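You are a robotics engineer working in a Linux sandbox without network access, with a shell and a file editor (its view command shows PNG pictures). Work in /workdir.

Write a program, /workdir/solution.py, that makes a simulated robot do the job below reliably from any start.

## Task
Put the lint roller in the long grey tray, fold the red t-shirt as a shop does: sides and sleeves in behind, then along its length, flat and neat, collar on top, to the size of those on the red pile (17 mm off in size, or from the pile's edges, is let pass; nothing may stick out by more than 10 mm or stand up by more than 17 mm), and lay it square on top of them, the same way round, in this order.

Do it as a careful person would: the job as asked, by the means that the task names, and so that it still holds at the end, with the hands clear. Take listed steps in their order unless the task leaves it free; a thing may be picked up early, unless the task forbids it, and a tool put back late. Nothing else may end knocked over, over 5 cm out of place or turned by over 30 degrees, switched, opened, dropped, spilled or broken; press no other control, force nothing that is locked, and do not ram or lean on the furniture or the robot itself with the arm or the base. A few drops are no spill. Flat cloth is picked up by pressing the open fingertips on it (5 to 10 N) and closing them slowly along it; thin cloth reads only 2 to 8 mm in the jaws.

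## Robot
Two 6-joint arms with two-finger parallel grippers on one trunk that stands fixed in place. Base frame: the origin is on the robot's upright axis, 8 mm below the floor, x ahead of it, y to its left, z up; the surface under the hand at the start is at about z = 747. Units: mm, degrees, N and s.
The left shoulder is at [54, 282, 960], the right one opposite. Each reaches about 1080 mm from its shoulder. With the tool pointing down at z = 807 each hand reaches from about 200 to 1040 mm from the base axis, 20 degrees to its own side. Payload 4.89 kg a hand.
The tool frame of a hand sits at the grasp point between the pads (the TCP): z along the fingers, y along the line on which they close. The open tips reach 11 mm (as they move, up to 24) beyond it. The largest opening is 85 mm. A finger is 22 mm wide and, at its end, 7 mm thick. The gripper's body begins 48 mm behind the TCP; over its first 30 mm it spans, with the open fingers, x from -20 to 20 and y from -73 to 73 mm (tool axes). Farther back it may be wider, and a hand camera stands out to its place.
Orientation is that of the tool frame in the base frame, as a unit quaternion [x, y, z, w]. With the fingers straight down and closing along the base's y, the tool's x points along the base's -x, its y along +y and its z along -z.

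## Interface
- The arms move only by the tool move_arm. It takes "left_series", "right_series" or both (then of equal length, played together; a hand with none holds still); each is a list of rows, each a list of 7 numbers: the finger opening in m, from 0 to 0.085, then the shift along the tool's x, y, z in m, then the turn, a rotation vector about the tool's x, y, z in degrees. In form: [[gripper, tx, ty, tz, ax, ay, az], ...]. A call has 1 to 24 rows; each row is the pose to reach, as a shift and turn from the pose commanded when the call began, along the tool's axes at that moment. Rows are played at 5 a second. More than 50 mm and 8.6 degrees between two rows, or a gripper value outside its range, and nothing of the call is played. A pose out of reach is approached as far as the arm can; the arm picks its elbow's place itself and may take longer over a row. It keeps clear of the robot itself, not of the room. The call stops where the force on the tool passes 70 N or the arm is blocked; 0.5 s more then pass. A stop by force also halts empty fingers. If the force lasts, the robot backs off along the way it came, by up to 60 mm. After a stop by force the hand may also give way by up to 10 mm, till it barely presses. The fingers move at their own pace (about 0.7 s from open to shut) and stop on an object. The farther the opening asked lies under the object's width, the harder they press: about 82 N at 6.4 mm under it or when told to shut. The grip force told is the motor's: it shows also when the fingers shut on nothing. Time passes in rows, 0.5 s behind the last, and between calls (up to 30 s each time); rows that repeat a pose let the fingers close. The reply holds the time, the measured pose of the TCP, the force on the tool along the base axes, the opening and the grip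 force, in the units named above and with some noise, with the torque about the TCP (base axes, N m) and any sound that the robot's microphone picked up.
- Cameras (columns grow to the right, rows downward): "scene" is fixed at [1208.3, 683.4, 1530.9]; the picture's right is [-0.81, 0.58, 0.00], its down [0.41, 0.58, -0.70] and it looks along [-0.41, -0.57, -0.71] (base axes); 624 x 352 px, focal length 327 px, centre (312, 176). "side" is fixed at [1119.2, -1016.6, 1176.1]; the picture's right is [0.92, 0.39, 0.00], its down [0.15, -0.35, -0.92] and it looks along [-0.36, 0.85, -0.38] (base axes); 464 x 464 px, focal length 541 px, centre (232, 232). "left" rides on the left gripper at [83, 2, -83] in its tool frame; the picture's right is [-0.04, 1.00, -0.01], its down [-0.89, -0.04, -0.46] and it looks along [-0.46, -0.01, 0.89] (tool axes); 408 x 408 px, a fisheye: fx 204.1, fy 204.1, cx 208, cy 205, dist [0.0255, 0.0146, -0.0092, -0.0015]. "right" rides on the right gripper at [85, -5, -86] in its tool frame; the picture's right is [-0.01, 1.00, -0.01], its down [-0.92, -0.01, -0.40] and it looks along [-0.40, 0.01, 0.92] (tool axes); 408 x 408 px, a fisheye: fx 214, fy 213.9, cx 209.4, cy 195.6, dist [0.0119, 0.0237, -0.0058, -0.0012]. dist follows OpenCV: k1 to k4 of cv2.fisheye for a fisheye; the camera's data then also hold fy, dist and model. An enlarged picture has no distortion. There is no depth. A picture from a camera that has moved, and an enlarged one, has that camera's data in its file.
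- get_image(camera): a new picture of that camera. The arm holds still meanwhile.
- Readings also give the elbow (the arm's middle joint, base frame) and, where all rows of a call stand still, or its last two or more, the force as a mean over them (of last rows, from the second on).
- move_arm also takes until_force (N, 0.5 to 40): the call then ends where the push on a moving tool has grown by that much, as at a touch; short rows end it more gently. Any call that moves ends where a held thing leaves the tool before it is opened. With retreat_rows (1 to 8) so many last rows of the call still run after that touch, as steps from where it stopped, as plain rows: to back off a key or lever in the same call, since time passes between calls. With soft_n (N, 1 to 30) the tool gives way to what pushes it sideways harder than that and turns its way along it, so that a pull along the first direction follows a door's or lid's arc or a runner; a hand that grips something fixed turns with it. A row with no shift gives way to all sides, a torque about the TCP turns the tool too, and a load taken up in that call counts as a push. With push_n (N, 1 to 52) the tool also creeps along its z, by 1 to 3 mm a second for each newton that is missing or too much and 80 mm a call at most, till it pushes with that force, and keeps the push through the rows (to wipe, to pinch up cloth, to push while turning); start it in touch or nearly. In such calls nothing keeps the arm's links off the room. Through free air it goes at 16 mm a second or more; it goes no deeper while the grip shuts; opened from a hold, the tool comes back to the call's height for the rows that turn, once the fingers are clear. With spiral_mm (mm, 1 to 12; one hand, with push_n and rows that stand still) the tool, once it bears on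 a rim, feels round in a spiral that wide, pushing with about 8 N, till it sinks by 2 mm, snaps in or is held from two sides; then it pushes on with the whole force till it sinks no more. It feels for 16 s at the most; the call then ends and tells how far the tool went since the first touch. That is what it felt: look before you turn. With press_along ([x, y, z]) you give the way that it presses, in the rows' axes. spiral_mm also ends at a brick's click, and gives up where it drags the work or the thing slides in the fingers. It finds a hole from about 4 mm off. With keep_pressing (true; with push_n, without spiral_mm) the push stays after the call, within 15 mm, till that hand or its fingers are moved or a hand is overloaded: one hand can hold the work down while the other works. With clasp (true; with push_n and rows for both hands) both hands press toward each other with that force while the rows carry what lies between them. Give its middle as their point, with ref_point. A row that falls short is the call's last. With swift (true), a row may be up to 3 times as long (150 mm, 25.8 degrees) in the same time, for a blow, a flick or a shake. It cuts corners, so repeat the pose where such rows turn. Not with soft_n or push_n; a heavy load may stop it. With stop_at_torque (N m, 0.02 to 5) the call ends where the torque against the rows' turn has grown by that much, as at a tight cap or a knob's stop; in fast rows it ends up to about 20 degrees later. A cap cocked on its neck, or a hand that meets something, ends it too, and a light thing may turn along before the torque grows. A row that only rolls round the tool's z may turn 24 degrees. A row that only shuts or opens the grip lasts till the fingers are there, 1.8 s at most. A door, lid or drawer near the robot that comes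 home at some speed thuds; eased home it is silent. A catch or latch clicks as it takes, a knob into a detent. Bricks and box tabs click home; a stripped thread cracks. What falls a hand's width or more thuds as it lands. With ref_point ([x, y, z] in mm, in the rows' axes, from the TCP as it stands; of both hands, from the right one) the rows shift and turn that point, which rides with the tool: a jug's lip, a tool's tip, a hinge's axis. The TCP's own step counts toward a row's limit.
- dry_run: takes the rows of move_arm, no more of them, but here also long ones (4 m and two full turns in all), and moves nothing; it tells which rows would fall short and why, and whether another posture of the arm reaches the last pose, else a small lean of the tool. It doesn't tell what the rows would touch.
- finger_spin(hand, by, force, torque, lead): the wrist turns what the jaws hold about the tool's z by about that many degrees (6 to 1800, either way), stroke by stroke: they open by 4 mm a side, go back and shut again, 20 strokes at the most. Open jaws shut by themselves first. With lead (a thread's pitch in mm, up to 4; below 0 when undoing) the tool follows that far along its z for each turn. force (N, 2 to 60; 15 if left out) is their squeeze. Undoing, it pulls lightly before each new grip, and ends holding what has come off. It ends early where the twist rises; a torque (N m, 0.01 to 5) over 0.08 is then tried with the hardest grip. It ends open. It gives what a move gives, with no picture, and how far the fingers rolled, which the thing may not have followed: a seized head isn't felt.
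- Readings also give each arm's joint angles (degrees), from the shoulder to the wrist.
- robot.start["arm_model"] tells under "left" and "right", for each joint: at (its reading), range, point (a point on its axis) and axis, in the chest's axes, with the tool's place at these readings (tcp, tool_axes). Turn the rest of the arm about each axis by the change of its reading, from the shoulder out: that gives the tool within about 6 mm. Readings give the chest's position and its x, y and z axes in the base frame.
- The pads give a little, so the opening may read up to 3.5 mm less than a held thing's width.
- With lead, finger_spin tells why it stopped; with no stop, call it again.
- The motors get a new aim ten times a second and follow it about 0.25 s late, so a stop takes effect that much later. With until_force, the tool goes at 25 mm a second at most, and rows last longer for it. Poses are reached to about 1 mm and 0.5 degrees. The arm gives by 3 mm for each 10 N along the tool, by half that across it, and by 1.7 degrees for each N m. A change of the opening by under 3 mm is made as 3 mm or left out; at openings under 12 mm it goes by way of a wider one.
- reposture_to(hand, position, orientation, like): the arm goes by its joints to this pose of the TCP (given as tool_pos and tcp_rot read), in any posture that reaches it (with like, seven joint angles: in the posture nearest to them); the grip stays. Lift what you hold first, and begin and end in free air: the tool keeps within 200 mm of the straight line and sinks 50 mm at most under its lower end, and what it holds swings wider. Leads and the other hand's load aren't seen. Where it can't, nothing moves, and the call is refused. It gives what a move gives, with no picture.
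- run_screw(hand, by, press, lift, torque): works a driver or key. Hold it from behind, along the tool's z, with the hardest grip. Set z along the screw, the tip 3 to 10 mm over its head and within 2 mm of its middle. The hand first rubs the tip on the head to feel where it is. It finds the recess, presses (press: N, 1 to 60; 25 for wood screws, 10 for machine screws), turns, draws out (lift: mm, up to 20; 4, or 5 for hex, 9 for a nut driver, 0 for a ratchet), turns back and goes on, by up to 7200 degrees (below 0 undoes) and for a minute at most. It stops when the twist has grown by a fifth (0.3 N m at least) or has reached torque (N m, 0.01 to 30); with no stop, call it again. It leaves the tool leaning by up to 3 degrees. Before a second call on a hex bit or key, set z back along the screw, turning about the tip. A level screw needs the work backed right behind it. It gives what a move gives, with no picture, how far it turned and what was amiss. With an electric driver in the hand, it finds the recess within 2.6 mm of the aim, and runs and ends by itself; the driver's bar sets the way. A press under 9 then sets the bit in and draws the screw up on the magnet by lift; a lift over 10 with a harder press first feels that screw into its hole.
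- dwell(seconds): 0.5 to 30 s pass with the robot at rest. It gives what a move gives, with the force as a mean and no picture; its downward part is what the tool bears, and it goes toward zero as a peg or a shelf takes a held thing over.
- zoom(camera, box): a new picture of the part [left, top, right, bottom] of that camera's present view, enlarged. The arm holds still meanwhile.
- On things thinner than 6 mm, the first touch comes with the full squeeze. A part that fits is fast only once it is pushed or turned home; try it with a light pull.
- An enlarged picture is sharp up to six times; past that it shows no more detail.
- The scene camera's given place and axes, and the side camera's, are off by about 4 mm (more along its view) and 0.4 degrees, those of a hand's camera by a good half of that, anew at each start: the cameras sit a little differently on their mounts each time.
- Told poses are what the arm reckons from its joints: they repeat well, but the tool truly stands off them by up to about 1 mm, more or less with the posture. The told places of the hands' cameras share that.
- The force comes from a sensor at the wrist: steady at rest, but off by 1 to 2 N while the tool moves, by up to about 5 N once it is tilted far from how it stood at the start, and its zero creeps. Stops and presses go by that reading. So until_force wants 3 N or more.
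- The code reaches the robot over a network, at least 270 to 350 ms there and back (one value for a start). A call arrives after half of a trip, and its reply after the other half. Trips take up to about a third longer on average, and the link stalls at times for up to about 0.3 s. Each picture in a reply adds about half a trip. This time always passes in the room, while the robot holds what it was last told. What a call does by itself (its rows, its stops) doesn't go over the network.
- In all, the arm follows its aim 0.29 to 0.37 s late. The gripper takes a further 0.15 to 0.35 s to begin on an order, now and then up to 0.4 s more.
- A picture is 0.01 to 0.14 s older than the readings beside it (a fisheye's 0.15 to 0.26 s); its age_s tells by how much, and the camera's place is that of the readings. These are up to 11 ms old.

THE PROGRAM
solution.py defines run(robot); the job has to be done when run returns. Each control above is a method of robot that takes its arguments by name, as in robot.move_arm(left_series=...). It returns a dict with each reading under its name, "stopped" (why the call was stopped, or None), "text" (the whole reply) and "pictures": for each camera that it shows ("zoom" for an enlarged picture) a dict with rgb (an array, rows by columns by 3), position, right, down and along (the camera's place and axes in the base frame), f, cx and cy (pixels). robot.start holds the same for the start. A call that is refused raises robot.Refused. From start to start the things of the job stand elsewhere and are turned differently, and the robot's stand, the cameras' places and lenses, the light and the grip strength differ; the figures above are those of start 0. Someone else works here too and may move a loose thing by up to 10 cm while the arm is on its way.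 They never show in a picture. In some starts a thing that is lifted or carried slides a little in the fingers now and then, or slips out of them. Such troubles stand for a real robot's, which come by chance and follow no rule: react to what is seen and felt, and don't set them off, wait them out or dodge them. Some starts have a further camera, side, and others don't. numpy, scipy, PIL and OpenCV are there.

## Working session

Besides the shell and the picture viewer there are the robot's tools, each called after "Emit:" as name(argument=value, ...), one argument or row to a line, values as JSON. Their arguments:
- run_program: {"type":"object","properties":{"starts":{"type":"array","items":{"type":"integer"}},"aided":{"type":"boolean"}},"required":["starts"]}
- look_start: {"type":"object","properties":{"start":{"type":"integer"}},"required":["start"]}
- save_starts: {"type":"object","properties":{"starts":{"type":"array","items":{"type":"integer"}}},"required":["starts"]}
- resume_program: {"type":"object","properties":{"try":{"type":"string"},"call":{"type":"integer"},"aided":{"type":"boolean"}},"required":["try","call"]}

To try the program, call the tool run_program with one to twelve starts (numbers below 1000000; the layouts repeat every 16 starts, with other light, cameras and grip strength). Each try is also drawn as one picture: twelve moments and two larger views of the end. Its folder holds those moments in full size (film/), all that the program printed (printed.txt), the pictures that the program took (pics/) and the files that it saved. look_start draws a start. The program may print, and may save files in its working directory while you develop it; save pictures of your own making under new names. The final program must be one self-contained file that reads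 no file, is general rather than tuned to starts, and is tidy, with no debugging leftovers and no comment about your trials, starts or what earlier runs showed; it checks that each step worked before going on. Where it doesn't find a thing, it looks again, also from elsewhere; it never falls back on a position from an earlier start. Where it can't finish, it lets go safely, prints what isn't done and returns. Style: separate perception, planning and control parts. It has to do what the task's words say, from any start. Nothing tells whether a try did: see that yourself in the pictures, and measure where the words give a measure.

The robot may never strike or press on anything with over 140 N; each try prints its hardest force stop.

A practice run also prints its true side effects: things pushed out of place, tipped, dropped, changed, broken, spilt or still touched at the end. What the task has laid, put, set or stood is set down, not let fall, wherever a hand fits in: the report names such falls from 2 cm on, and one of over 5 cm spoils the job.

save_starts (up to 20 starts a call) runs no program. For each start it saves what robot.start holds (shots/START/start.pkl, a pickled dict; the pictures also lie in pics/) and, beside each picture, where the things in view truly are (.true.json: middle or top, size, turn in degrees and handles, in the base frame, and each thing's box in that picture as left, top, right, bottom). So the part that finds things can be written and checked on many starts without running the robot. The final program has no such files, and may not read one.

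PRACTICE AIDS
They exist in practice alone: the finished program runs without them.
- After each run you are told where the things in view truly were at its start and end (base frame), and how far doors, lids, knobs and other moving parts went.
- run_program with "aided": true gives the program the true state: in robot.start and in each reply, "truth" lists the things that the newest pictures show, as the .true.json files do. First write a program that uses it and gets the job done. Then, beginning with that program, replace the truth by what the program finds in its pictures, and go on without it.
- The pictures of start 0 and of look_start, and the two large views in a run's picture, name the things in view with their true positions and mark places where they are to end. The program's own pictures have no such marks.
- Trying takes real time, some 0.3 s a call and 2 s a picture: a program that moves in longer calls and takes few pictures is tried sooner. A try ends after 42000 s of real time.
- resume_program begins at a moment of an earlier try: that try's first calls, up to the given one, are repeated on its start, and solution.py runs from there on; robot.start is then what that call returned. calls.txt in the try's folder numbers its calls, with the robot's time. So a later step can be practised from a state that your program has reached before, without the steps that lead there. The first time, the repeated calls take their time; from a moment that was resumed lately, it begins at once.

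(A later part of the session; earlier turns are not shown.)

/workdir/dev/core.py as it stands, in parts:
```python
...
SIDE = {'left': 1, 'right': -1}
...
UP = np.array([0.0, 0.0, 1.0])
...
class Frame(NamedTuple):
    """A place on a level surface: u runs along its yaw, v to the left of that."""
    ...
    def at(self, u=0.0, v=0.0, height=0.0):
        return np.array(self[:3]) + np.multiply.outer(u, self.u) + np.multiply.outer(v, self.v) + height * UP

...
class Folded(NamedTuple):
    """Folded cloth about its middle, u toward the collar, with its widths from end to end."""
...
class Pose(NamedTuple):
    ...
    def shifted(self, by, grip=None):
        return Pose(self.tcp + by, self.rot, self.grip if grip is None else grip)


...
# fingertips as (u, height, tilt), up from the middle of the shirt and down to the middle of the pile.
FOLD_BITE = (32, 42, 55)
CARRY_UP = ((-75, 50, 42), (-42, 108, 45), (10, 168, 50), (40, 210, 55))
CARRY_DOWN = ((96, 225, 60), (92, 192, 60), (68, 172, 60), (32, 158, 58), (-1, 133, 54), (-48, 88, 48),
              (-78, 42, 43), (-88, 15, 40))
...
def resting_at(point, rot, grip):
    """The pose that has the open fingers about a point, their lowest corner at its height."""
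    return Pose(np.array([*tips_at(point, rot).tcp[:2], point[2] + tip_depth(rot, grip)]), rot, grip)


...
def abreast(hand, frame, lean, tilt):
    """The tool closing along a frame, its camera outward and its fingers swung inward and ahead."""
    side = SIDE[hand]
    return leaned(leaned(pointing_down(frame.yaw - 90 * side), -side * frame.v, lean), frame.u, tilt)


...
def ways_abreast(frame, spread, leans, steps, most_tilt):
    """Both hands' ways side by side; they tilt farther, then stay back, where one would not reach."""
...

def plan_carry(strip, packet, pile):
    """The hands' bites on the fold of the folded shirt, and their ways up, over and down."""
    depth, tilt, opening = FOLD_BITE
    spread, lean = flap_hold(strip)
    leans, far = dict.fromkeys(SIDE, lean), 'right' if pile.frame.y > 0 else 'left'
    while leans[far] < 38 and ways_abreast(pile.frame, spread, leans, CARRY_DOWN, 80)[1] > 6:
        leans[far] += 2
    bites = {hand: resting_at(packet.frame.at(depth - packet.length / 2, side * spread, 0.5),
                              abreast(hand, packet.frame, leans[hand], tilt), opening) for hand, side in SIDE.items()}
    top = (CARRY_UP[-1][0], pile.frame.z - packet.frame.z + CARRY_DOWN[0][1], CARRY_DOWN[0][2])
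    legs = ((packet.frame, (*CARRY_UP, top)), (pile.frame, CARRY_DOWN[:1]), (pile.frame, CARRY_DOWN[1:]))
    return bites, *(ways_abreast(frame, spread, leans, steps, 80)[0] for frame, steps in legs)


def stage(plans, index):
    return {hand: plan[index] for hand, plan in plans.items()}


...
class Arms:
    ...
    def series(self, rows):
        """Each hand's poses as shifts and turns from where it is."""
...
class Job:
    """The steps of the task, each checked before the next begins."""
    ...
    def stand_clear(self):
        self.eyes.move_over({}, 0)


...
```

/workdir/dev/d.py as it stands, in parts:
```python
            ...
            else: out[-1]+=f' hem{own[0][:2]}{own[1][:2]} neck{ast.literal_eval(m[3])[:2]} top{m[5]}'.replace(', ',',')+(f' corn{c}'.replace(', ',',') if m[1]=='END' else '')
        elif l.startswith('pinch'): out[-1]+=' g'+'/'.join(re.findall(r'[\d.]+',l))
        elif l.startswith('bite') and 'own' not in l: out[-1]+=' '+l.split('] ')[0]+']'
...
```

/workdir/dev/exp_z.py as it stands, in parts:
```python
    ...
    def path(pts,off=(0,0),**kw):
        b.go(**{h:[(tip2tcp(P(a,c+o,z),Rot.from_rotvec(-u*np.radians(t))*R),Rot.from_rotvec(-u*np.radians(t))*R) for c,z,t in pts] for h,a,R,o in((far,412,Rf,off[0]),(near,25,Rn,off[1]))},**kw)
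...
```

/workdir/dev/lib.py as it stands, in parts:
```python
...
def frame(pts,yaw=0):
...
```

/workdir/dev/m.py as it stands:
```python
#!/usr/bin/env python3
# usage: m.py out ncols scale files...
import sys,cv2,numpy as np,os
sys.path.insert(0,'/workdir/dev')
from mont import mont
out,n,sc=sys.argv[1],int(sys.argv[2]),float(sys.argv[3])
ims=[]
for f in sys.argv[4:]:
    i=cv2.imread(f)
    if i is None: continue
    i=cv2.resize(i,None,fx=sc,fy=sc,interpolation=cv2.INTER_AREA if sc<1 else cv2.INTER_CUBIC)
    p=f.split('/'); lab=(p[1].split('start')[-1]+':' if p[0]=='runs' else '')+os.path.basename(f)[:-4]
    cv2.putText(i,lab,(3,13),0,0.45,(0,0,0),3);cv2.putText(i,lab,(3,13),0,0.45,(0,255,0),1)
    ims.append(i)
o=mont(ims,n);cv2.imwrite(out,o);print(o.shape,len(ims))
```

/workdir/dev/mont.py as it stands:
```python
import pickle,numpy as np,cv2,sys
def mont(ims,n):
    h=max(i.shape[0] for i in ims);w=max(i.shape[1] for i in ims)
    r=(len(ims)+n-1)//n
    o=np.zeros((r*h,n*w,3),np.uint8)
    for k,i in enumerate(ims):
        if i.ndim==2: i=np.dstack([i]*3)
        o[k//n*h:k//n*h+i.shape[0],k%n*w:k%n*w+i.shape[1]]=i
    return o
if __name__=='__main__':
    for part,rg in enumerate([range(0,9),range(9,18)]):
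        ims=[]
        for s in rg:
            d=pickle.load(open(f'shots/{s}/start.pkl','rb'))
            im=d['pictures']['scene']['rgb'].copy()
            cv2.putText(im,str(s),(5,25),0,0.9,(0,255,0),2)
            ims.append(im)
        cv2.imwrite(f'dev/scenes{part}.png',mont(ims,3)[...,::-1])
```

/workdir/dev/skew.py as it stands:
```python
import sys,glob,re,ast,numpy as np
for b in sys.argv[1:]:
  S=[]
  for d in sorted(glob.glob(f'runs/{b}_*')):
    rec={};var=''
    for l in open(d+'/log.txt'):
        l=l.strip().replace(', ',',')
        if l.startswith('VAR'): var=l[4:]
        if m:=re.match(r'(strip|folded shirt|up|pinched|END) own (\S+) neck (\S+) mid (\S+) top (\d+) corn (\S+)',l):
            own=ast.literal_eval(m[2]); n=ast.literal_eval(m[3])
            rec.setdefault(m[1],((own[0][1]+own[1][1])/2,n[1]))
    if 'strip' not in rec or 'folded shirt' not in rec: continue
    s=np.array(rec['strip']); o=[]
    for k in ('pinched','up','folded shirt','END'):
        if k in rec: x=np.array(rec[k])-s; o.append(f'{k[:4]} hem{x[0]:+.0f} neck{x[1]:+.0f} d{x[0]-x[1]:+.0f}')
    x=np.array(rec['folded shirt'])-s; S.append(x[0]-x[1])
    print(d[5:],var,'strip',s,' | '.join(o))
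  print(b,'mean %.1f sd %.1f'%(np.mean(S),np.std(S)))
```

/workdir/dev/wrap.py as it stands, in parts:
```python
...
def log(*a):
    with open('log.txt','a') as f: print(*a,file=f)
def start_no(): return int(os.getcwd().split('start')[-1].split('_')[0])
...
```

Emit:
run_program(
  starts=[256,257,258,259,261,262,265,266,267,268,269,271],
  aided=true,
)

```text
start 256: the program ran to its end; ended at 285 s after 133 calls; force stops 0; side effects: none; picture: runs/017_start256/film.png
truly, at the start (base frame, mm): lint roller middle [896.0, 390.0, 771.0], turned -151.0 degrees; roller tray top [903.0, -479.0, 751.0], turned -93.0 degrees; red t-shirt middle [781.0, -27.0, 750.0], its own corners (two of the hem, then the upper outer ends) [[545.0, 134.0, 749.0], [554.0, -199.0, 750.0], [902.0, -276.0, 750.0], [889.0, 229.0, 750.0]], the middle of its top edge [984.0, -21.0, 749.0], 100% lying open; folded red t-shirt middle [673.0, -428.0, 799.0], turned -92.0 degrees; folded red t-shirt middle [672.0, -429.0, 778.0], turned -91.0 degrees; folded red t-shirt middle [678.0, -437.0, 757.0], turned -94.0 degrees
truly, at the end (base frame, mm): lint roller middle [902.0, -483.0, 774.0], turned 177.0 degrees; roller tray top [903.0, -479.0, 751.0], turned -93.0 degrees; red t-shirt middle [662.0, -432.0, 822.0], its own corners (two of the hem, then the upper outer ends) [[786.0, -390.0, 811.0], [760.0, -448.0, 820.0], [702.0, -422.0, 814.0], [688.0, -491.0, 825.0]], the middle of its top edge [768.0, -434.0, 819.0], 26% lying open; folded red t-shirt middle [672.0, -428.0, 799.0], turned -92.0 degrees; folded red t-shirt middle [671.0, -430.0, 778.0], turned -91.0 degrees; folded red t-shirt middle [676.0, -437.0, 757.0], turned -94.0 degrees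; long grey tray middle [903.0, -479.0, 760.0], turned -93.0 degrees

start 257: the program ran to its end; ended at 249 s after 113 calls; force stops 0; side effects: none; picture: runs/017_start257/film.png
truly, at the start (base frame, mm): lint roller middle [579.0, 355.0, 758.0], turned -37.0 degrees; roller tray top [939.0, -402.0, 740.0], turned -91.0 degrees; red t-shirt middle [759.0, 0.0, 739.0], its own corners (two of the hem, then the upper outer ends) [[502.0, 122.0, 738.0], [561.0, -205.0, 739.0], [917.0, -228.0, 739.0], [827.0, 268.0, 739.0]], the middle of its top edge [959.0, 36.0, 738.0], 100% lying open; folded red t-shirt middle [675.0, -421.0, 788.0], turned -80.0 degrees; folded red t-shirt middle [676.0, -416.0, 767.0], turned -79.0 degrees; folded red t-shirt middle [683.0, -423.0, 746.0], turned -82.0 degrees
truly, at the end (base frame, mm): lint roller middle [936.0, -404.0, 762.0], turned 179.0 degrees; roller tray top [938.0, -402.0, 740.0], turned -91.0 degrees; red t-shirt middle [657.0, -421.0, 810.0], its own corners (two of the hem, then the upper outer ends) [[756.0, -370.0, 811.0], [747.0, -417.0, 822.0], [692.0, -365.0, 808.0], [713.0, -442.0, 814.0]], the middle of its top edge [767.0, -409.0, 819.0], 28% lying open; folded red t-shirt middle [675.0, -421.0, 788.0], turned -80.0 degrees; folded red t-shirt middle [676.0, -416.0, 767.0], turned -79.0 degrees; folded red t-shirt middle [683.0, -423.0, 746.0], turned -82.0 degrees; long grey tray middle [938.0, -402.0, 749.0], turned -91.0 degrees

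start 258: the program ran to its end; ended at 205 s after 95 calls; force stops 0; side effects: child tee is still touched; picture: runs/017_start258/film.png
truly, at the start (base frame, mm): lint roller middle [849.0, 359.0, 757.0], turned 35.0 degrees; roller tray top [836.0, -448.0, 740.0], turned -103.0 degrees; red t-shirt middle [733.0, -27.0, 738.0], its own corners (two of the hem, then the upper outer ends) [[503.0, 142.0, 738.0], [500.0, -191.0, 738.0], [845.0, -281.0, 739.0], [850.0, 224.0, 739.0]], the middle of its top edge [936.0, -29.0, 737.0], 100% lying open; folded red t-shirt middle [559.0, -439.0, 788.0], turned -92.0 degrees; folded red t-shirt middle [561.0, -436.0, 767.0], turned -91.0 degrees; folded red t-shirt middle [567.0, -444.0, 746.0], turned -93.0 degrees; long grey tray middle [836.0, -448.0, 748.0], turned -103.0 degrees
truly, at the end (base frame, mm): lint roller middle [835.0, -442.0, 761.0], turned -13.0 degrees; roller tray top [836.0, -448.0, 740.0], turned -103.0 degrees; red t-shirt middle [548.0, -442.0, 833.0], its own corners (two of the hem, then the upper outer ends) [[609.0, -415.0, 801.0], [612.0, -457.0, 804.0], [587.0, -411.0, 810.0], [606.0, -477.0, 816.0]], the middle of its top edge [662.0, -443.0, 800.0], 25% lying open; folded red t-shirt middle [560.0, -439.0, 788.0], turned -92.0 degrees; folded red t-shirt middle [561.0, -436.0, 767.0], turned -91.0 degrees; folded red t-shirt middle [567.0, -444.0, 746.0], turned -93.0 degrees; long grey tray middle [836.0, -448.0, 748.0], turned -103.0 degrees
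EXC

start 259: the program ran to its end; ended at 250 s after 113 calls; force stops 0; side effects: none; picture: runs/017_start259/film.png
truly, at the start (base frame, mm): lint roller middle [599.0, 416.0, 753.0], turned -118.0 degrees; roller tray top [866.0, -334.0, 735.0], turned -97.0 degrees; red t-shirt middle [766.0, 94.0, 734.0], its own corners (two of the hem, then the upper outer ends) [[512.0, 225.0, 733.0], [682.0, 47.0, 737.0], [907.0, -146.0, 733.0], [844.0, 354.0, 733.0]], the middle of its top edge [963.0, 115.0, 733.0], 98% lying open; folded red t-shirt middle [660.0, -309.0, 783.0], turned -82.0 degrees; folded red t-shirt middle [661.0, -304.0, 762.0], turned -80.0 degrees; folded red t-shirt middle [668.0, -311.0, 741.0], turned -83.0 degrees; long grey tray middle [866.0, -334.0, 743.0], turned -97.0 degrees
truly, at the end (base frame, mm): lint roller middle [858.0, -330.0, 757.0], turned 173.0 degrees; roller tray top [866.0, -334.0, 735.0], turned -97.0 degrees; red t-shirt middle [641.0, -310.0, 806.0], its own corners (two of the hem, then the upper outer ends) [[742.0, -270.0, 805.0], [748.0, -302.0, 802.0], [677.0, -241.0, 804.0], [684.0, -359.0, 808.0]], the middle of its top edge [750.0, -296.0, 805.0], 26% lying open; folded red t-shirt middle [660.0, -309.0, 783.0], turned -82.0 degrees; folded red t-shirt middle [661.0, -304.0, 762.0], turned -80.0 degrees; folded red t-shirt middle [668.0, -311.0, 741.0], turned -83.0 degrees; long grey tray middle [866.0, -334.0, 743.0], turned -97.0 degrees; child shirts carton middle [1085.0, -445.0, 828.0], turned -79.0 degrees

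start 261: the program ran to its end; ended at 215 s after 103 calls; force stops 0; side effects: none; picture: runs/017_start261/film.png
truly, at the start (base frame, mm): lint roller middle [746.0, 235.0, 751.0], turned -117.0 degrees; roller tray top [874.0, -539.0, 734.0], turned -101.0 degrees; red t-shirt middle [773.0, -73.0, 733.0], its own corners (two of the hem, then the upper outer ends) [[543.0, 96.0, 732.0], [539.0, -237.0, 733.0], [885.0, -327.0, 733.0], [890.0, 178.0, 733.0]], the middle of its top edge [975.0, -75.0, 732.0], 100% lying open; folded red t-shirt middle [614.0, -381.0, 782.0], turned -94.0 degrees; folded red t-shirt middle [616.0, -379.0, 761.0], turned -93.0 degrees; folded red t-shirt middle [619.0, -387.0, 740.0], turned -95.0 degrees; long grey tray middle [874.0, -539.0, 742.0], turned -101.0 degrees
truly, at the end (base frame, mm): lint roller middle [871.0, -543.0, 755.0], turned 168.0 degrees; roller tray top [874.0, -539.0, 734.0], turned -101.0 degrees; red t-shirt middle [597.0, -379.0, 806.0], its own corners (two of the hem, then the upper outer ends) [[691.0, -343.0, 801.0], [673.0, -413.0, 803.0], [644.0, -352.0, 798.0], [650.0, -421.0, 811.0]], the middle of its top edge [714.0, -383.0, 794.0], 29% lying open; folded red t-shirt middle [614.0, -381.0, 782.0], turned -94.0 degrees; folded red t-shirt middle [616.0, -380.0, 761.0], turned -93.0 degrees; folded red t-shirt middle [619.0, -387.0, 740.0], turned -95.0 degrees; long grey tray middle [874.0, -539.0, 742.0], turned -101.0 degrees

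start 262: the program ran to its end; ended at 238 s after 112 calls; force stops 0; side effects: none; picture: runs/017_start262/film.png
truly, at the start (base frame, mm): lint roller middle [723.0, 353.0, 754.0], turned -93.0 degrees; roller tray top [872.0, -389.0, 737.0], turned -68.0 degrees; red t-shirt middle [752.0, 50.0, 737.0], its own corners (two of the hem, then the upper outer ends) [[513.0, 192.0, 735.0], [539.0, -139.0, 735.0], [853.0, -97.0, 748.0], [852.0, 304.0, 736.0]], the middle of its top edge [956.0, 57.0, 735.0], 96% lying open; folded red t-shirt middle [646.0, -310.0, 785.0], turned -93.0 degrees; folded red t-shirt middle [644.0, -312.0, 764.0], turned -91.0 degrees; folded red t-shirt middle [650.0, -320.0, 743.0], turned -94.0 degrees; long grey tray middle [872.0, -389.0, 745.0], turned -68.0 degrees
truly, at the end (base frame, mm): lint roller middle [876.0, -394.0, 758.0], turned -158.0 degrees; roller tray top [872.0, -389.0, 737.0], turned -68.0 degrees; red t-shirt middle [625.0, -307.0, 811.0], its own corners (two of the hem, then the upper outer ends) [[703.0, -287.0, 810.0], [701.0, -312.0, 807.0], [671.0, -254.0, 806.0], [678.0, -355.0, 813.0]], the middle of its top edge [745.0, -317.0, 797.0], 28% lying open; folded red t-shirt middle [646.0, -310.0, 785.0], turned -93.0 degrees; folded red t-shirt middle [644.0, -312.0, 764.0], turned -91.0 degrees; folded red t-shirt middle [650.0, -320.0, 743.0], turned -94.0 degrees; long grey tray middle [872.0, -389.0, 745.0], turned -68.0 degrees; child shirts carton middle [1064.0, -483.0, 836.0], turned -83.0 degrees

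start 265: the program ran to its end; ended at 200 s after 91 calls; force stops 0; side effects: child tee is still touched; picture: runs/017_start265/film.png
truly, at the start (base frame, mm): lint roller middle [704.0, 385.0, 760.0], turned 137.0 degrees; roller tray top [848.0, -425.0, 742.0], turned -103.0 degrees; red t-shirt middle [766.0, -12.0, 742.0], its own corners (two of the hem, then the upper outer ends) [[719.0, 66.0, 757.0], [524.0, -167.0, 743.0], [870.0, -264.0, 741.0], [877.0, 241.0, 741.0]], the middle of its top edge [961.0, -12.0, 740.0], 94% lying open; folded red t-shirt middle [583.0, -360.0, 790.0], turned -93.0 degrees; folded red t-shirt middle [584.0, -358.0, 769.0], turned -91.0 degrees; folded red t-shirt middle [589.0, -365.0, 748.0], turned -94.0 degrees; long grey tray middle [848.0, -425.0, 751.0], turned -103.0 degrees
truly, at the end (base frame, mm): lint roller middle [848.0, -417.0, 764.0], turned -12.0 degrees; roller tray top [848.0, -425.0, 742.0], turned -103.0 degrees; red t-shirt middle [569.0, -356.0, 822.0], its own corners (two of the hem, then the upper outer ends) [[652.0, -330.0, 807.0], [661.0, -387.0, 810.0], [613.0, -309.0, 827.0], [621.0, -404.0, 810.0]], the middle of its top edge [683.0, -359.0, 802.0], 26% lying open; folded red t-shirt middle [583.0, -360.0, 790.0], turned -93.0 degrees; folded red t-shirt middle [584.0, -358.0, 769.0], turned -91.0 degrees; folded red t-shirt middle [589.0, -365.0, 748.0], turned -94.0 degrees; long grey tray middle [848.0, -425.0, 751.0], turned -103.0 degrees
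EXC

start 266: the program ran to its end; ended at 204 s after 93 calls; force stops 0; side effects: none; picture: runs/017_start266/film.png
truly, at the start (base frame, mm): lint roller middle [798.0, 410.0, 758.0], turned -66.0 degrees; roller tray top [866.0, -378.0, 740.0], turned -98.0 degrees; red t-shirt middle [776.0, 45.0, 739.0], its own corners (two of the hem, then the upper outer ends) [[641.0, 146.0, 754.0], [533.0, -102.0, 738.0], [874.0, -213.0, 739.0], [902.0, 290.0, 738.0]], the middle of its top edge [977.0, 33.0, 738.0], 100% lying open; folded red t-shirt middle [610.0, -330.0, 788.0], turned -92.0 degrees; folded red t-shirt middle [611.0, -327.0, 767.0], turned -91.0 degrees; folded red t-shirt middle [617.0, -335.0, 746.0], turned -94.0 degrees; long grey tray middle [866.0, -378.0, 749.0], turned -98.0 degrees
truly, at the end (base frame, mm): lint roller middle [862.0, -383.0, 761.0], turned 174.0 degrees; roller tray top [866.0, -377.0, 740.0], turned -98.0 degrees; red t-shirt middle [589.0, -328.0, 811.0], its own corners (two of the hem, then the upper outer ends) [[693.0, -304.0, 808.0], [689.0, -367.0, 808.0], [626.0, -275.0, 813.0], [629.0, -379.0, 809.0]], the middle of its top edge [702.0, -323.0, 806.0], 27% lying open; folded red t-shirt middle [610.0, -330.0, 788.0], turned -92.0 degrees; folded red t-shirt middle [611.0, -327.0, 767.0], turned -91.0 degrees; folded red t-shirt middle [617.0, -335.0, 746.0], turned -94.0 degrees; long grey tray middle [866.0, -377.0, 749.0], turned -98.0 degrees
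EXC

start 267: the program ran to its end; ended at 226 s after 108 calls; force stops 0; side effects: none; picture: runs/017_start267/film.png
truly, at the start (base frame, mm): lint roller middle [897.0, 307.0, 763.0], turned -114.0 degrees; roller tray top [939.0, -487.0, 746.0], turned -108.0 degrees; red t-shirt middle [789.0, -55.0, 744.0], its own corners (two of the hem, then the upper outer ends) [[550.0, 101.0, 744.0], [565.0, -231.0, 744.0], [915.0, -302.0, 745.0], [892.0, 202.0, 745.0]], the middle of its top edge [992.0, -46.0, 744.0], 100% lying open; folded red t-shirt middle [659.0, -476.0, 794.0], turned -99.0 degrees; folded red t-shirt middle [658.0, -481.0, 773.0], turned -97.0 degrees; folded red t-shirt middle [663.0, -489.0, 752.0], turned -100.0 degrees
truly, at the end (base frame, mm): lint roller middle [940.0, -489.0, 767.0], turned 162.0 degrees; roller tray top [939.0, -487.0, 746.0], turned -108.0 degrees; red t-shirt middle [640.0, -472.0, 818.0], its own corners (two of the hem, then the upper outer ends) [[728.0, -467.0, 809.0], [718.0, -499.0, 814.0], [702.0, -441.0, 814.0], [697.0, -509.0, 826.0]], the middle of its top edge [750.0, -480.0, 806.0], 28% lying open; folded red t-shirt middle [657.0, -474.0, 794.0], turned -98.0 degrees; folded red t-shirt middle [655.0, -479.0, 773.0], turned -97.0 degrees; folded red t-shirt middle [660.0, -487.0, 752.0], turned -100.0 degrees; long grey tray middle [939.0, -487.0, 754.0], turned -108.0 degrees; child shirts carton middle [1096.0, -603.0, 839.0], turned -91.0 degrees

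start 268: the program ran to its end; ended at 232 s after 102 calls; force stops 0; side effects: none; picture: runs/017_start268/film.png
truly, at the start (base frame, mm): lint roller middle [671.0, 373.0, 765.0], turned 26.0 degrees; roller tray top [898.0, -414.0, 747.0], turned -110.0 degrees; red t-shirt middle [763.0, 28.0, 746.0], its own corners (two of the hem, then the upper outer ends) [[518.0, 169.0, 745.0], [552.0, -163.0, 745.0], [910.0, -200.0, 745.0], [860.0, 280.0, 745.0]], the middle of its top edge [952.0, 61.0, 745.0], 100% lying open; folded red t-shirt middle [648.0, -343.0, 795.0], turned -95.0 degrees; folded red t-shirt middle [646.0, -347.0, 774.0], turned -94.0 degrees; folded red t-shirt middle [652.0, -355.0, 753.0], turned -96.0 degrees; long grey tray middle [898.0, -414.0, 755.0], turned -110.0 degrees; child shirts carton middle [1073.0, -520.0, 847.0], turned -92.0 degrees
truly, at the end (base frame, mm): lint roller middle [900.0, -407.0, 768.0], turned -20.0 degrees; roller tray top [898.0, -414.0, 747.0], turned -110.0 degrees; red t-shirt middle [635.0, -339.0, 818.0], its own corners (two of the hem, then the upper outer ends) [[724.0, -323.0, 816.0], [736.0, -383.0, 812.0], [687.0, -297.0, 820.0], [701.0, -358.0, 817.0]], the middle of its top edge [749.0, -352.0, 808.0], 29% lying open; folded red t-shirt middle [646.0, -342.0, 795.0], turned -94.0 degrees; folded red t-shirt middle [645.0, -346.0, 774.0], turned -93.0 degrees; folded red t-shirt middle [650.0, -354.0, 753.0], turned -96.0 degrees; long grey tray middle [898.0, -414.0, 755.0], turned -110.0 degrees; child shirts carton middle [1073.0, -520.0, 847.0], turned -92.0 degrees

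start 269: the program ran to its end; ended at 286 s after 128 calls; force stops 0; side effects: none; picture: runs/017_start269/film.png
truly, at the start (base frame, mm): lint roller middle [689.0, 454.0, 768.0], turned -66.0 degrees; roller tray top [880.0, -363.0, 751.0], turned -114.0 degrees; red t-shirt middle [765.0, 54.0, 749.0], its own corners (two of the hem, then the upper outer ends) [[520.0, 200.0, 749.0], [549.0, -132.0, 749.0], [902.0, -187.0, 750.0], [858.0, 315.0, 750.0]], the middle of its top edge [967.0, 72.0, 748.0], 100% lying open; folded red t-shirt middle [627.0, -375.0, 799.0], turned -91.0 degrees; folded red t-shirt middle [626.0, -376.0, 778.0], turned -90.0 degrees; folded red t-shirt middle [632.0, -384.0, 757.0], turned -92.0 degrees; long grey tray middle [880.0, -363.0, 759.0], turned -114.0 degrees
truly, at the end (base frame, mm): lint roller middle [876.0, -369.0, 772.0], turned 155.0 degrees; roller tray top [880.0, -363.0, 751.0], turned -114.0 degrees; red t-shirt middle [608.0, -377.0, 823.0], its own corners (two of the hem, then the upper outer ends) [[696.0, -346.0, 823.0], [697.0, -403.0, 820.0], [652.0, -340.0, 818.0], [675.0, -394.0, 825.0]], the middle of its top edge [725.0, -387.0, 811.0], 29% lying open; folded red t-shirt middle [627.0, -375.0, 799.0], turned -91.0 degrees; folded red t-shirt middle [626.0, -376.0, 778.0], turned -90.0 degrees; folded red t-shirt middle [632.0, -384.0, 757.0], turned -92.0 degrees; long grey tray middle [880.0, -363.0, 759.0], turned -114.0 degrees; child shirts carton middle [1071.0, -480.0, 847.0], turned -100.0 degrees

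start 271: the program ran to its end; ended at 225 s after 104 calls; force stops 0; side effects: none; picture: runs/017_start271/film.png
truly, at the start (base frame, mm): lint roller middle [733.0, 326.0, 769.0], turned 88.0 degrees; roller tray top [893.0, -474.0, 751.0], turned -95.0 degrees; red t-shirt middle [786.0, -39.0, 750.0], its own corners (two of the hem, then the upper outer ends) [[555.0, 125.0, 749.0], [559.0, -209.0, 749.0], [912.0, -277.0, 749.0], [906.0, 201.0, 749.0]], the middle of its top edge [979.0, -21.0, 749.0], 100% lying open; folded red t-shirt middle [617.0, -436.0, 799.0], turned -100.0 degrees; folded red t-shirt middle [615.0, -439.0, 778.0], turned -99.0 degrees; folded red t-shirt middle [620.0, -448.0, 757.0], turned -102.0 degrees
truly, at the end (base frame, mm): lint roller middle [889.0, -464.0, 773.0], turned -5.0 degrees; roller tray top [892.0, -474.0, 751.0], turned -95.0 degrees; red t-shirt middle [594.0, -433.0, 822.0], its own corners (two of the hem, then the upper outer ends) [[667.0, -429.0, 816.0], [654.0, -443.0, 822.0], [655.0, -398.0, 833.0], [651.0, -470.0, 821.0]], the middle of its top edge [714.0, -464.0, 811.0], 30% lying open; folded red t-shirt middle [617.0, -436.0, 799.0], turned -100.0 degrees; folded red t-shirt middle [615.0, -439.0, 778.0], turned -99.0 degrees; folded red t-shirt middle [620.0, -448.0, 757.0], turned -102.0 degrees; long grey tray middle [892.0, -474.0, 760.0], turned -95.0 degrees
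```

```bash
cd /workdir; python3 dev/d.py 017; python3 dev/skew.py 017; for n in 258 265 266; do tail -1 runs/017_start$n/moves.txt | cut -c1-420; done; python3 dev/m.py dev/b.png 7 0.9 runs/017_*/t*_folded.png runs/017_*/t*_stack.png
```

```text
== 256 208 g3.8/3.2
 strip L431 [176,176,168] neck v-4 top20 g6.4/6.7 g189/47/1/186/19/1/74/32/0/83/61/5/172/4/1/3/3/7/37/159/93/178/103/184/87/170/72
 folde L216 [168,164,168,172,179,182,184] hem[103,66][82,-23] neck[97,-7] top35
  !note nudge 20.142582809680274 2.805429087276025 2.2
  !note force [0.5,-0.9,1.9]
 folde L216 [166,166,170,174,180,184,189] hem[104,74][82,-32] neck[98,-3] top35
  !note after 15.195139314861471 bite [5.1,6.1]
 stack L221 [165,168,174,179,183,188,191] hem[113,42][89,-17] neck[96,-3] top32 corn[[-103,79],[-105,-85],[87,-95],[98,88]]
== 257 212 g2.8/3.5
 strip L438 [176,178,173] neck v-4 top22 g7.7/6.3 g188/28/1/186/16/1/80/73/0/84/60/6/176/7/1/2/0/7/37/166/81/186/85/182/91/173/86
 folde L228 [177,175,178,181,183,187,189,191] hem[88,48][82,-9] neck[103,-8] top45
  !note nudge 14.646078506607605 2.3112054886933038 1.3
  !note force [0.8,-1.6,1.6]
 folde L226 [178,175,178,181,184,188,190,191] hem[87,49][84,-9] neck[103,-6] top44
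  !note after 13.26658036580968 bite [5.9,5.9]
 stack L234 [178,181,187,193,198,202,205,207] hem[89,36][72,-9] neck[93,-4] top36 corn[[83,93],[-117,85],[-114,-87],[87,-94]]
== 258 204 g4.0/3.2
 strip L437 [181,178,172] neck v-10 top22 g6.8/7.6 g184/27/1/183/24/1/80/67/1/90/61/8/176/13/1/4/3/7/38/165/84/180/89/181/94/174/87
 folde L233 [181,176,179,181,186,189,192,185] hem[58,37][52,-24] neck[107,-6] top52 bite [7.6,6.5]
  !core.Trouble: the arm was stopped: stopped in row 12 (left hand): the arm was blocked (arm near the other arm); the commanded pose is now the measured
== 259 208 g3.2/2.9
 strip L440 [175,174,170] neck v-7 top23 g7.2/7.2 g191/30/3/184/22/2/88/76/2/83/68/7/174/15/3/2/2/9/36/166/74/185/82/178/93/168/92
 folde L223 [165,165,164,169,179,182,182] hem[85,51][80,-8] neck[99,-4] top44 bite [6.4,7.2]
 stack L228 [170,168,169,179,183,189,192,191] hem[87,27][88,-5] neck[91,0] top37 corn[[73,97],[-109,82],[-113,-76],[87,-89]]
== 261 204 g4.0/3.7
 strip L429 [174,177,171] neck v4 top20 g6.8/6.8 g184/33/1/177/21/1/93/64/0/90/63/5/182/1/1/8/2/6/37/171/89/180/91/176/92/176/87
 folde L229 [177,175,175,185,193,201,205,182] hem[68,77][61,-23] neck[111,-3] top48
  !note nudge 27.28228869206842 0.7707871484020643 1.3
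  !note force [0.0,-0.2,0.5]
 folde L230 [178,176,176,182,192,200,205,185] hem[70,77][63,-26] neck[113,1] top47
  !note after 21.816586650975406 bite [6.5,6.5]
 stack L235 [177,178,181,188,193,200,204,206] hem[74,43][61,-28] neck[100,5] top36 corn[[88,102],[-114,86],[-118,-80],[97,-96]]
== 262 208 g3.6/2.9
 strip L437 [170,175,168] neck v-5 top23 g6.5/6.5 g183/26/2/176/9/2/89/68/2/89/67/8/180/9/2/8/2/9/38/178/85/174/87/176/90/170/77
 folde L233 [177,177,177,177,179,179,179,176] hem[59,41][47,2] neck[112,-10] top54
  !note nudge 17.20775698327985 1.945220220453848 1.5
  !note force [0.1,-0.5,0.8]
 folde L232 [179,177,179,177,180,179,180,176] hem[58,41][47,1] neck[111,-9] top53
  !note after 15.690753058466893 bite [6.0,7.7]
 stack L239 [181,181,182,183,187,190,192,192] hem[56,26][55,1] neck[99,-2] top44 corn[[85,96],[-118,82],[-113,-77],[98,-92]]
== 265 208 g2.9/3.3
 strip L436 [177,175,168] neck v1 top20 g5.9/7.3 g175/28/3/185/23/2/85/65/7/86/77/1/177/1/2/5/1/8/37/175/82/170/97/181/81/167/88
 folde L229 [168,166,174,179,182,184,184,179] hem[66,31][77,-43] neck[108,0] top49 bite [5.9,6.8]
  !core.FellShort: a hand fell short of its way
== 266 212 g4.3/3.2
 strip L435 [185,176,167] neck v12 top22 g8.0/8.4 g185/39/1/183/29/1/86/68/5/78/70/1/177/14/1/5/3/7/36/173/87/178/98/178/87/166/79
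 folde L223 [177,173,174,177,178,179,178] hem[85,27][81,-52] neck[105,8] top43 bite [7.6,7.1]
  !core.FellShort: a hand fell short of its way
== 267 204 g3.4/3.4
 strip L436 [171,174,173] neck v5 top20 g7.6/6.5 g182/36/2/175/2/1/90/74/1/87/57/5/178/4/2/6/5/7/39/171/80/176/93/179/78/177/77
 folde L229 [174,175,173,182,183,187,188,185] hem[65,25][58,-3] neck[106,4] top43 bite [7.2,6.1]
 stack L224 [174,176,182,193,195,200,201] hem[69,17][64,-16] neck[93,7] top39 corn[[-108,80],[-110,-86],[95,-93],[84,95]]
== 268 208 g3.9/3.7
 strip L436 [179,184,176] neck v4 top24 g7.1/6.9 g177/25/2/184/23/2/85/70/14/95/53/1/177/8/2/7/3/8/37/170/91/176/95/179/86/173/82
 folde L232 [184,177,180,185,189,195,200,198] hem[71,40][80,-47] neck[110,0] top42 bite [6.0,6.4]
 stack L233 [182,178,183,192,200,206,207,204] hem[76,24][93,-35] neck[103,-3] top35 corn[[-112,87],[-107,-93],[97,-92],[94,96]]
== 269 212 g2.8/3.2
 strip L438 [176,177,172] neck v-9 top22 g6.4/6.0 g182/28/1/178/20/1/85/68/1/93/60/5/180/10/1/8/2/7/35/167/85/179/84/174/92/179/84
 folde L233 [177,175,179,184,189,192,194,191] hem[68,49][65,-20] neck[110,-8] top53 bite [6.4,5.6]
 stack L235 [177,177,184,190,198,207,208,206] hem[68,30][70,-27] neck[98,-10] top46 corn[[76,98],[-114,78],[-119,-86],[96,-100]]
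== 271 208 g3.1/3.6
 strip L438 [176,182,175] neck v-2 top23 g6.7/8.1 g177/20/2/179/28/2/93/65/12/83/70/1/181/2/2/8/4/8/39/176/88/174/95/176/90/177/77
 folde L238 [185,180,181,182,186,190,192,185] hem[61,14][61,-41] neck[115,-7] top50 bite [6.4,6.7]
 stack L242 [185,182,188,192,197,204,206,206] hem[48,16][38,0] neck[100,-11] top35 corn[[-122,86],[-121,-90],[90,-102],[87,96]]
017_start256 208 strip [ 5.5 -4. ] pinc hem+8 neck+8 d+0 | up hem+15 neck-1 d+16 | fold hem+16 neck-3 d+19 | END hem+7 neck+1 d+6
017_start257 212 strip [ 8. -4.] pinc hem-2 neck-3 d+1 | up hem+4 neck-3 d+7 | fold hem+12 neck-4 d+16 | END hem+6 neck+0 d+6
017_start258 204 strip [  1. -10.] pinc hem+0 neck-3 d+4 | up hem+4 neck+4 d+0 | fold hem+6 neck+4 d+2
017_start259 208 strip [ 9.5 -7. ] pinc hem-6 neck-8 d+2 | up hem+8 neck-4 d+12 | fold hem+12 neck+3 d+9 | END hem+2 neck+7 d-6
017_start261 204 strip [6.5 4. ] pinc hem-0 neck-3 d+2 | up hem+18 neck+1 d+17 | fold hem+20 neck-7 d+28 | END hem+1 neck+1 d+0
017_start262 208 strip [ 9.5 -5. ] pinc hem-1 neck-4 d+3 | up hem+8 neck+0 d+8 | fold hem+12 neck-5 d+17 | END hem+4 neck+3 d+1
017_start265 208 strip [-5.5  1. ] pinc hem+8 neck+0 d+8 | up hem+0 neck-1 d+1 | fold hem-0 neck-1 d+0
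017_start266 212 strip [ 0. 12.] pinc hem+5 neck+2 d+3 | up hem-5 neck+3 d-8 | fold hem-12 neck-4 d-8
017_start267 204 strip [12.  5.] pinc hem+5 neck-1 d+6 | up hem-2 neck-2 d+0 | fold hem-1 neck-1 d+0 | END hem-12 neck+2 d-14
017_start268 208 strip [-3.  4.] pinc hem+4 neck+4 d+0 | up hem+5 neck+7 d-2 | fold hem-0 neck-4 d+4 | END hem-2 neck-7 d+4
017_start269 212 strip [ 5. -9.] pinc hem-1 neck-1 d+0 | up hem+10 neck+5 d+6 | fold hem+10 neck+1 d+8 | END hem-4 neck-1 d-2
017_start271 208 strip [-6.5 -2. ] pinc hem+2 neck+0 d+2 | up hem+2 neck+4 d-2 | fold hem-7 neck-5 d-2 | END hem+14 neck-9 d+24
017 mean 7.6 sd 10.0
95 [204] rt1206 l:[485.0, -392.8, 889.2] g7.2 F[1.7, -1.2, 0.5] r:[484.8, -488.9, 889.4] g6.5 F[1.9, 1.6, 1.5] stopped in row 12 (left hand): the arm was blocked (arm near the other arm); the commanded pose is now the measured one ['left hand out of reach, approached as far as the arm can: row 11 (row 11: the arm would meet the other arm; short by 13.0 mm and 1.0 degrees)', 'right hand out of reach, approached as far
91 [200] rt1128 l:[486.4, -311.3, 855.9] g5.9 F[1.5, -2.3, -0.5] r:[493.1, -397.6, 869.1] g6.8 F[-3.2, 0.4, -0.2]  ["right hand out of reach, approached as far as the arm can: row 11 (row 11: the arm would meet the robot's body; short by 16.0 mm and 2.0 degrees)"]
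93 [204] rt1140 l:[475.6, -271.9, 865.1] g30.4 F[-2.0, 2.0, 1.8] r:[484.2, -381.8, 853.5] g30.4 F[0.4, -1.1, -0.9]  ["right hand out of reach, approached as far as the arm can: row 8 (row 8: the arm would meet the robot's body; short by 18.0 mm and 0.0 degrees)"]
(1044, 1827, 3) 25
```

View /workdir/dev/b.png

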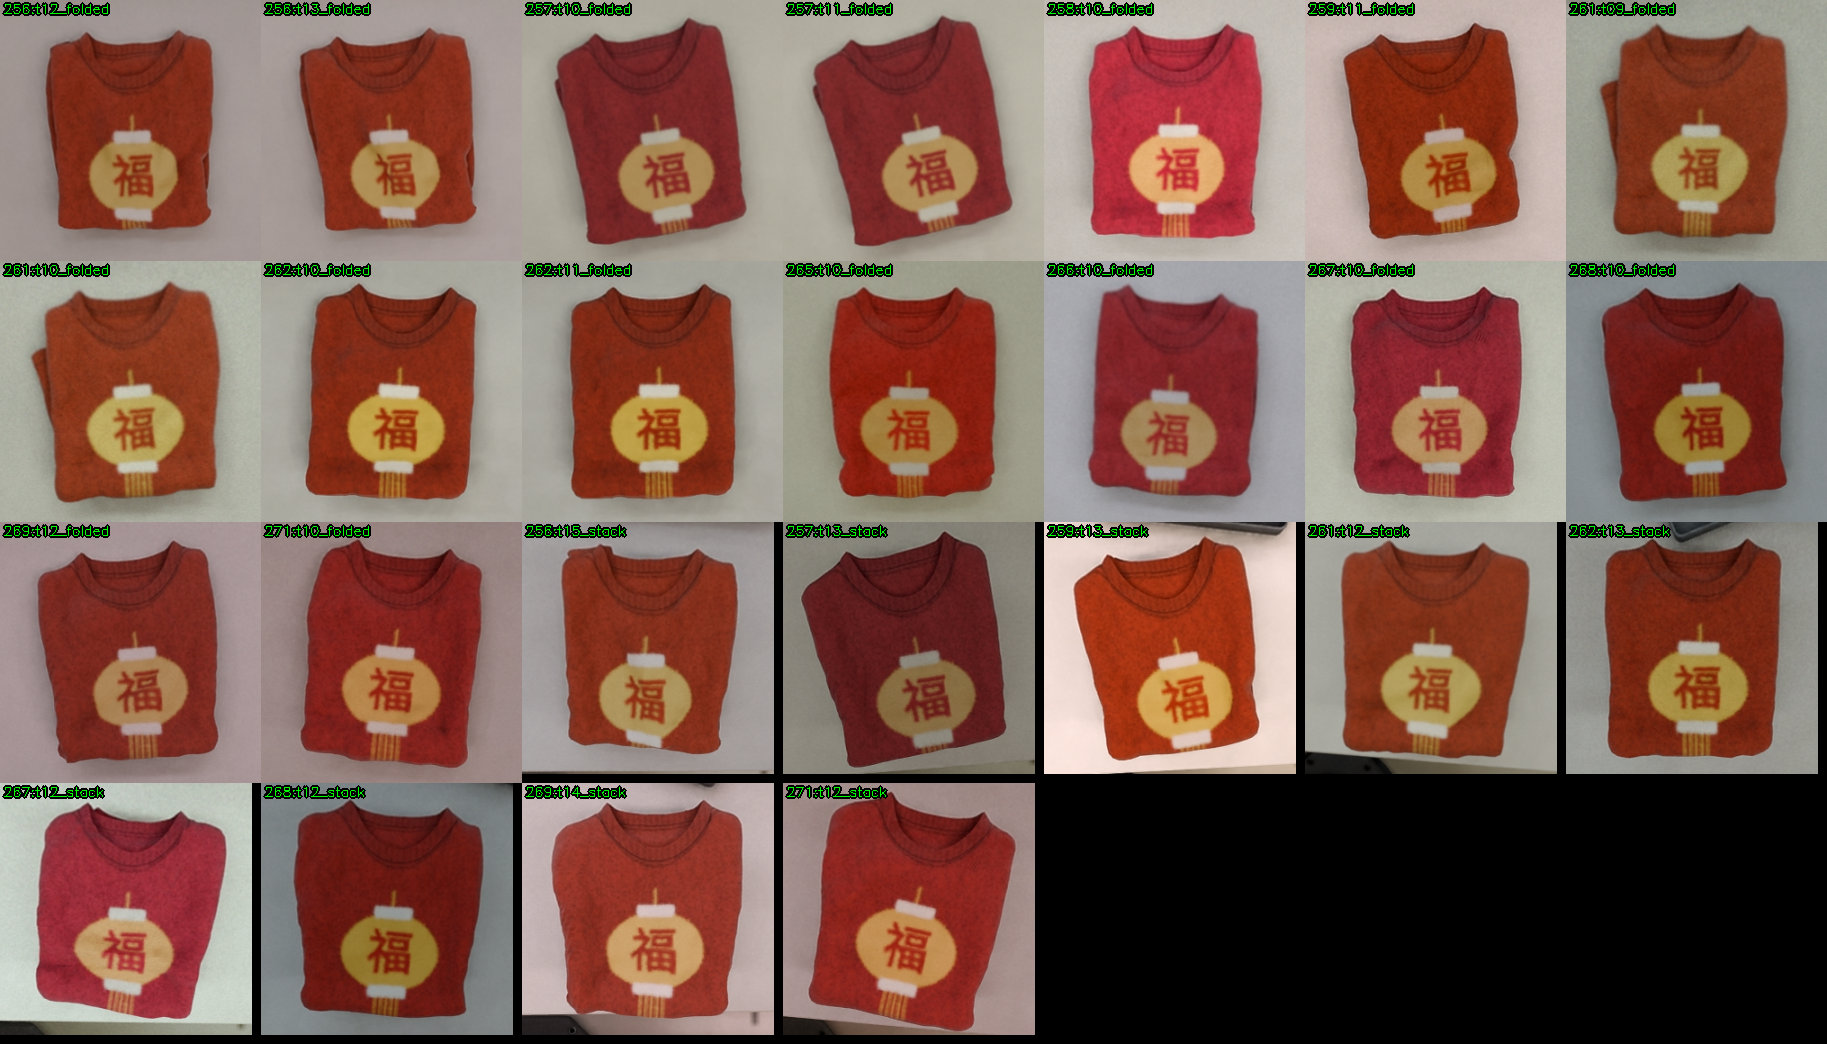

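```bash
cd /workdir; cp solution.py dev/exp_017.py; cp dev/core.py dev/core_017.py
sed -i "s/elif l.startswith('pinch'):/elif l.startswith('pinch '):/" dev/d.py
python3 - <<'E'
s=open('dev/core.py').read()
a=s.index("def plan_carry("); b=s.index("def stage(plans")
s=s[:a]+'''def plan_carry(packet, pile, spread, leans, end_tilt):
    """The hands' bites on the fold of the folded shirt, and their ways up, over, down and off it."""
    depth, tilt, opening = FOLD_BITE
    bites = {hand: resting_at(packet.frame.at(depth - packet.length / 2, side * spread, 0.5),
                              abreast(hand, packet.frame, leans[hand] - TWIST, tilt), opening)
             for hand, side in SIDE.items()}
    top = (CARRY_UP[-1][0], pile.frame.z - packet.frame.z + CARRY_DOWN[0][1], CARRY_DOWN[0][2])
    landing = [(u, height, min(tilt, end_tilt + height / 5)) for u, height, tilt in CARRY_DOWN]
    up, over, down = (ways_abreast(frame, spread, leans, steps, 80)[0] for frame, steps in
                      ((packet.frame, (*CARRY_UP, top)), (pile.frame, landing[:1]), (pile.frame, landing[1:])))
    off = {hand: [way[-1].shifted(way[-1].rot.apply([0, 0, -45]) + rise * UP, 30) for rise in (0, 60)]
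           for hand, way in down.items()}
    return bites, up, over, down, off


'''+s[b:]
s=s.replace("FOLD_BITE = (32, 42, 55)\n","FOLD_BITE = (32, 42, 55)\nTWIST = 8\n")
open('dev/core.py','w').write(s)
E
cat > solution.py <<'E'
import sys; sys.path.insert(0,'/workdir/dev')
from wrap import *
@guarded
def run(robot):
    N=start_no(); j=Job(robot); A=j.arms; tz=j.table=747 if 0 else 740
E
cat > solution.py <<'E'
import sys,re; sys.path.insert(0,'/workdir/dev')
from wrap import *
@guarded
def run(robot):
    N=start_no(); j=Job(robot); A=j.arms; tz=740; j.stand_clear()
    K=Folded(Frame(720,30,tz,0),228,np.array([182.]),0,True)
    x={0:520,1:560,2:600}[N]
    for y,yaw in ((-310,0),(-380,-10),(-380,0),(-380,10),(-450,0)):
        pile=Folded(Frame(x,y,tz+62,yaw),221,np.array([181.]),0,True)
        for et in (40,30,20):
            o=[]
            for f,n in ((21,21),(30,12),(30,21),(30,30),(39,3),(39,12),(39,21)):
                b,*w=plan_carry(K,pile,38,{'left':f,'right':n},et)
                t=robot.dry_run(**A.series({h:[b[h],*itertools.chain(*[q[h] for q in w])] for h in SIDE}))['text']
                m=re.search(r'(\w)\w+ hand would fall short.*?\(row (\d+): (.*?)[;)]',t)
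                o.append(f'{f}/{n}:'+(m[1]+m[2]+m[3].split()[-1] if m else 'OK' if 'short' not in t else t[:80]))
            log(x,y,yaw,et,*o)
E
```

```text
(no output)
```

Emit:
run_program(
  starts=[0,1,2],
  aided=true,
)

```text
start 0: the program ran to its end; ended at 43 s after 106 calls; force stops 0; side effects: none; picture: runs/018_start0/film.png
truly, at the start (base frame, mm): lint roller middle [896.0, 390.0, 771.0], turned -151.0 degrees; roller tray top [903.0, -479.0, 751.0], turned -93.0 degrees; red t-shirt middle [781.0, -26.0, 750.0], its own corners (two of the hem, then the upper outer ends) [[545.0, 134.0, 749.0], [554.0, -199.0, 750.0], [902.0, -276.0, 750.0], [889.0, 229.0, 750.0]], the middle of its top edge [984.0, -21.0, 749.0], 100% lying open; folded red t-shirt middle [674.0, -428.0, 799.0], turned -92.0 degrees; folded red t-shirt middle [672.0, -429.0, 778.0], turned -91.0 degrees; folded red t-shirt middle [678.0, -437.0, 757.0], turned -93.0 degrees
truly, at the end (base frame, mm): lint roller middle [896.0, 390.0, 771.0], turned -151.0 degrees; roller tray top [903.0, -479.0, 751.0], turned -93.0 degrees; red t-shirt middle [781.0, -26.0, 750.0], its own corners (two of the hem, then the upper outer ends) [[545.0, 134.0, 749.0], [554.0, -199.0, 750.0], [902.0, -276.0, 750.0], [889.0, 229.0, 750.0]], the middle of its top edge [984.0, -21.0, 749.0], 100% lying open; folded red t-shirt middle [674.0, -428.0, 799.0], turned -92.0 degrees; folded red t-shirt middle [672.0, -429.0, 778.0], turned -91.0 degrees; folded red t-shirt middle [678.0, -437.0, 757.0], turned -93.0 degrees

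start 1: the program ran to its end; ended at 38 s after 106 calls; force stops 0; side effects: none; picture: runs/018_start1/film.png
truly, at the start (base frame, mm): lint roller middle [579.0, 355.0, 758.0], turned -37.0 degrees; roller tray top [939.0, -402.0, 740.0], turned -91.0 degrees; red t-shirt middle [759.0, 0.0, 739.0], its own corners (two of the hem, then the upper outer ends) [[502.0, 122.0, 738.0], [561.0, -205.0, 739.0], [917.0, -228.0, 739.0], [827.0, 268.0, 739.0]], the middle of its top edge [959.0, 36.0, 738.0], 100% lying open; folded red t-shirt middle [675.0, -421.0, 788.0], turned -80.0 degrees; folded red t-shirt middle [676.0, -416.0, 767.0], turned -79.0 degrees; folded red t-shirt middle [683.0, -423.0, 746.0], turned -82.0 degrees
truly, at the end (base frame, mm): lint roller middle [579.0, 355.0, 758.0], turned -37.0 degrees; roller tray top [939.0, -402.0, 740.0], turned -91.0 degrees; red t-shirt middle [759.0, 0.0, 739.0], its own corners (two of the hem, then the upper outer ends) [[502.0, 122.0, 738.0], [561.0, -205.0, 739.0], [917.0, -228.0, 739.0], [827.0, 268.0, 739.0]], the middle of its top edge [959.0, 36.0, 738.0], 100% lying open; folded red t-shirt middle [675.0, -421.0, 788.0], turned -80.0 degrees; folded red t-shirt middle [676.0, -416.0, 767.0], turned -79.0 degrees; folded red t-shirt middle [683.0, -423.0, 746.0], turned -82.0 degrees

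start 2: the program ran to its end; ended at 40 s after 106 calls; force stops 0; side effects: none; picture: runs/018_start2/film.png
truly, at the start (base frame, mm): lint roller middle [849.0, 359.0, 757.0], turned 35.0 degrees; roller tray top [836.0, -448.0, 740.0], turned -103.0 degrees; red t-shirt middle [733.0, -27.0, 738.0], its own corners (two of the hem, then the upper outer ends) [[503.0, 142.0, 738.0], [500.0, -191.0, 738.0], [845.0, -281.0, 739.0], [850.0, 224.0, 739.0]], the middle of its top edge [936.0, -29.0, 737.0], 100% lying open; folded red t-shirt middle [559.0, -439.0, 788.0], turned -92.0 degrees; folded red t-shirt middle [561.0, -436.0, 767.0], turned -91.0 degrees; folded red t-shirt middle [567.0, -444.0, 746.0], turned -93.0 degrees; long grey tray middle [836.0, -448.0, 748.0], turned -103.0 degrees
truly, at the end (base frame, mm): lint roller middle [849.0, 359.0, 757.0], turned 35.0 degrees; roller tray top [836.0, -448.0, 740.0], turned -103.0 degrees; red t-shirt middle [733.0, -27.0, 738.0], its own corners (two of the hem, then the upper outer ends) [[503.0, 142.0, 738.0], [500.0, -191.0, 738.0], [845.0, -281.0, 739.0], [850.0, 224.0, 739.0]], the middle of its top edge [936.0, -29.0, 737.0], 100% lying open; folded red t-shirt middle [559.0, -439.0, 788.0], turned -92.0 degrees; folded red t-shirt middle [561.0, -436.0, 767.0], turned -91.0 degrees; folded red t-shirt middle [567.0, -444.0, 746.0], turned -93.0 degrees
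```

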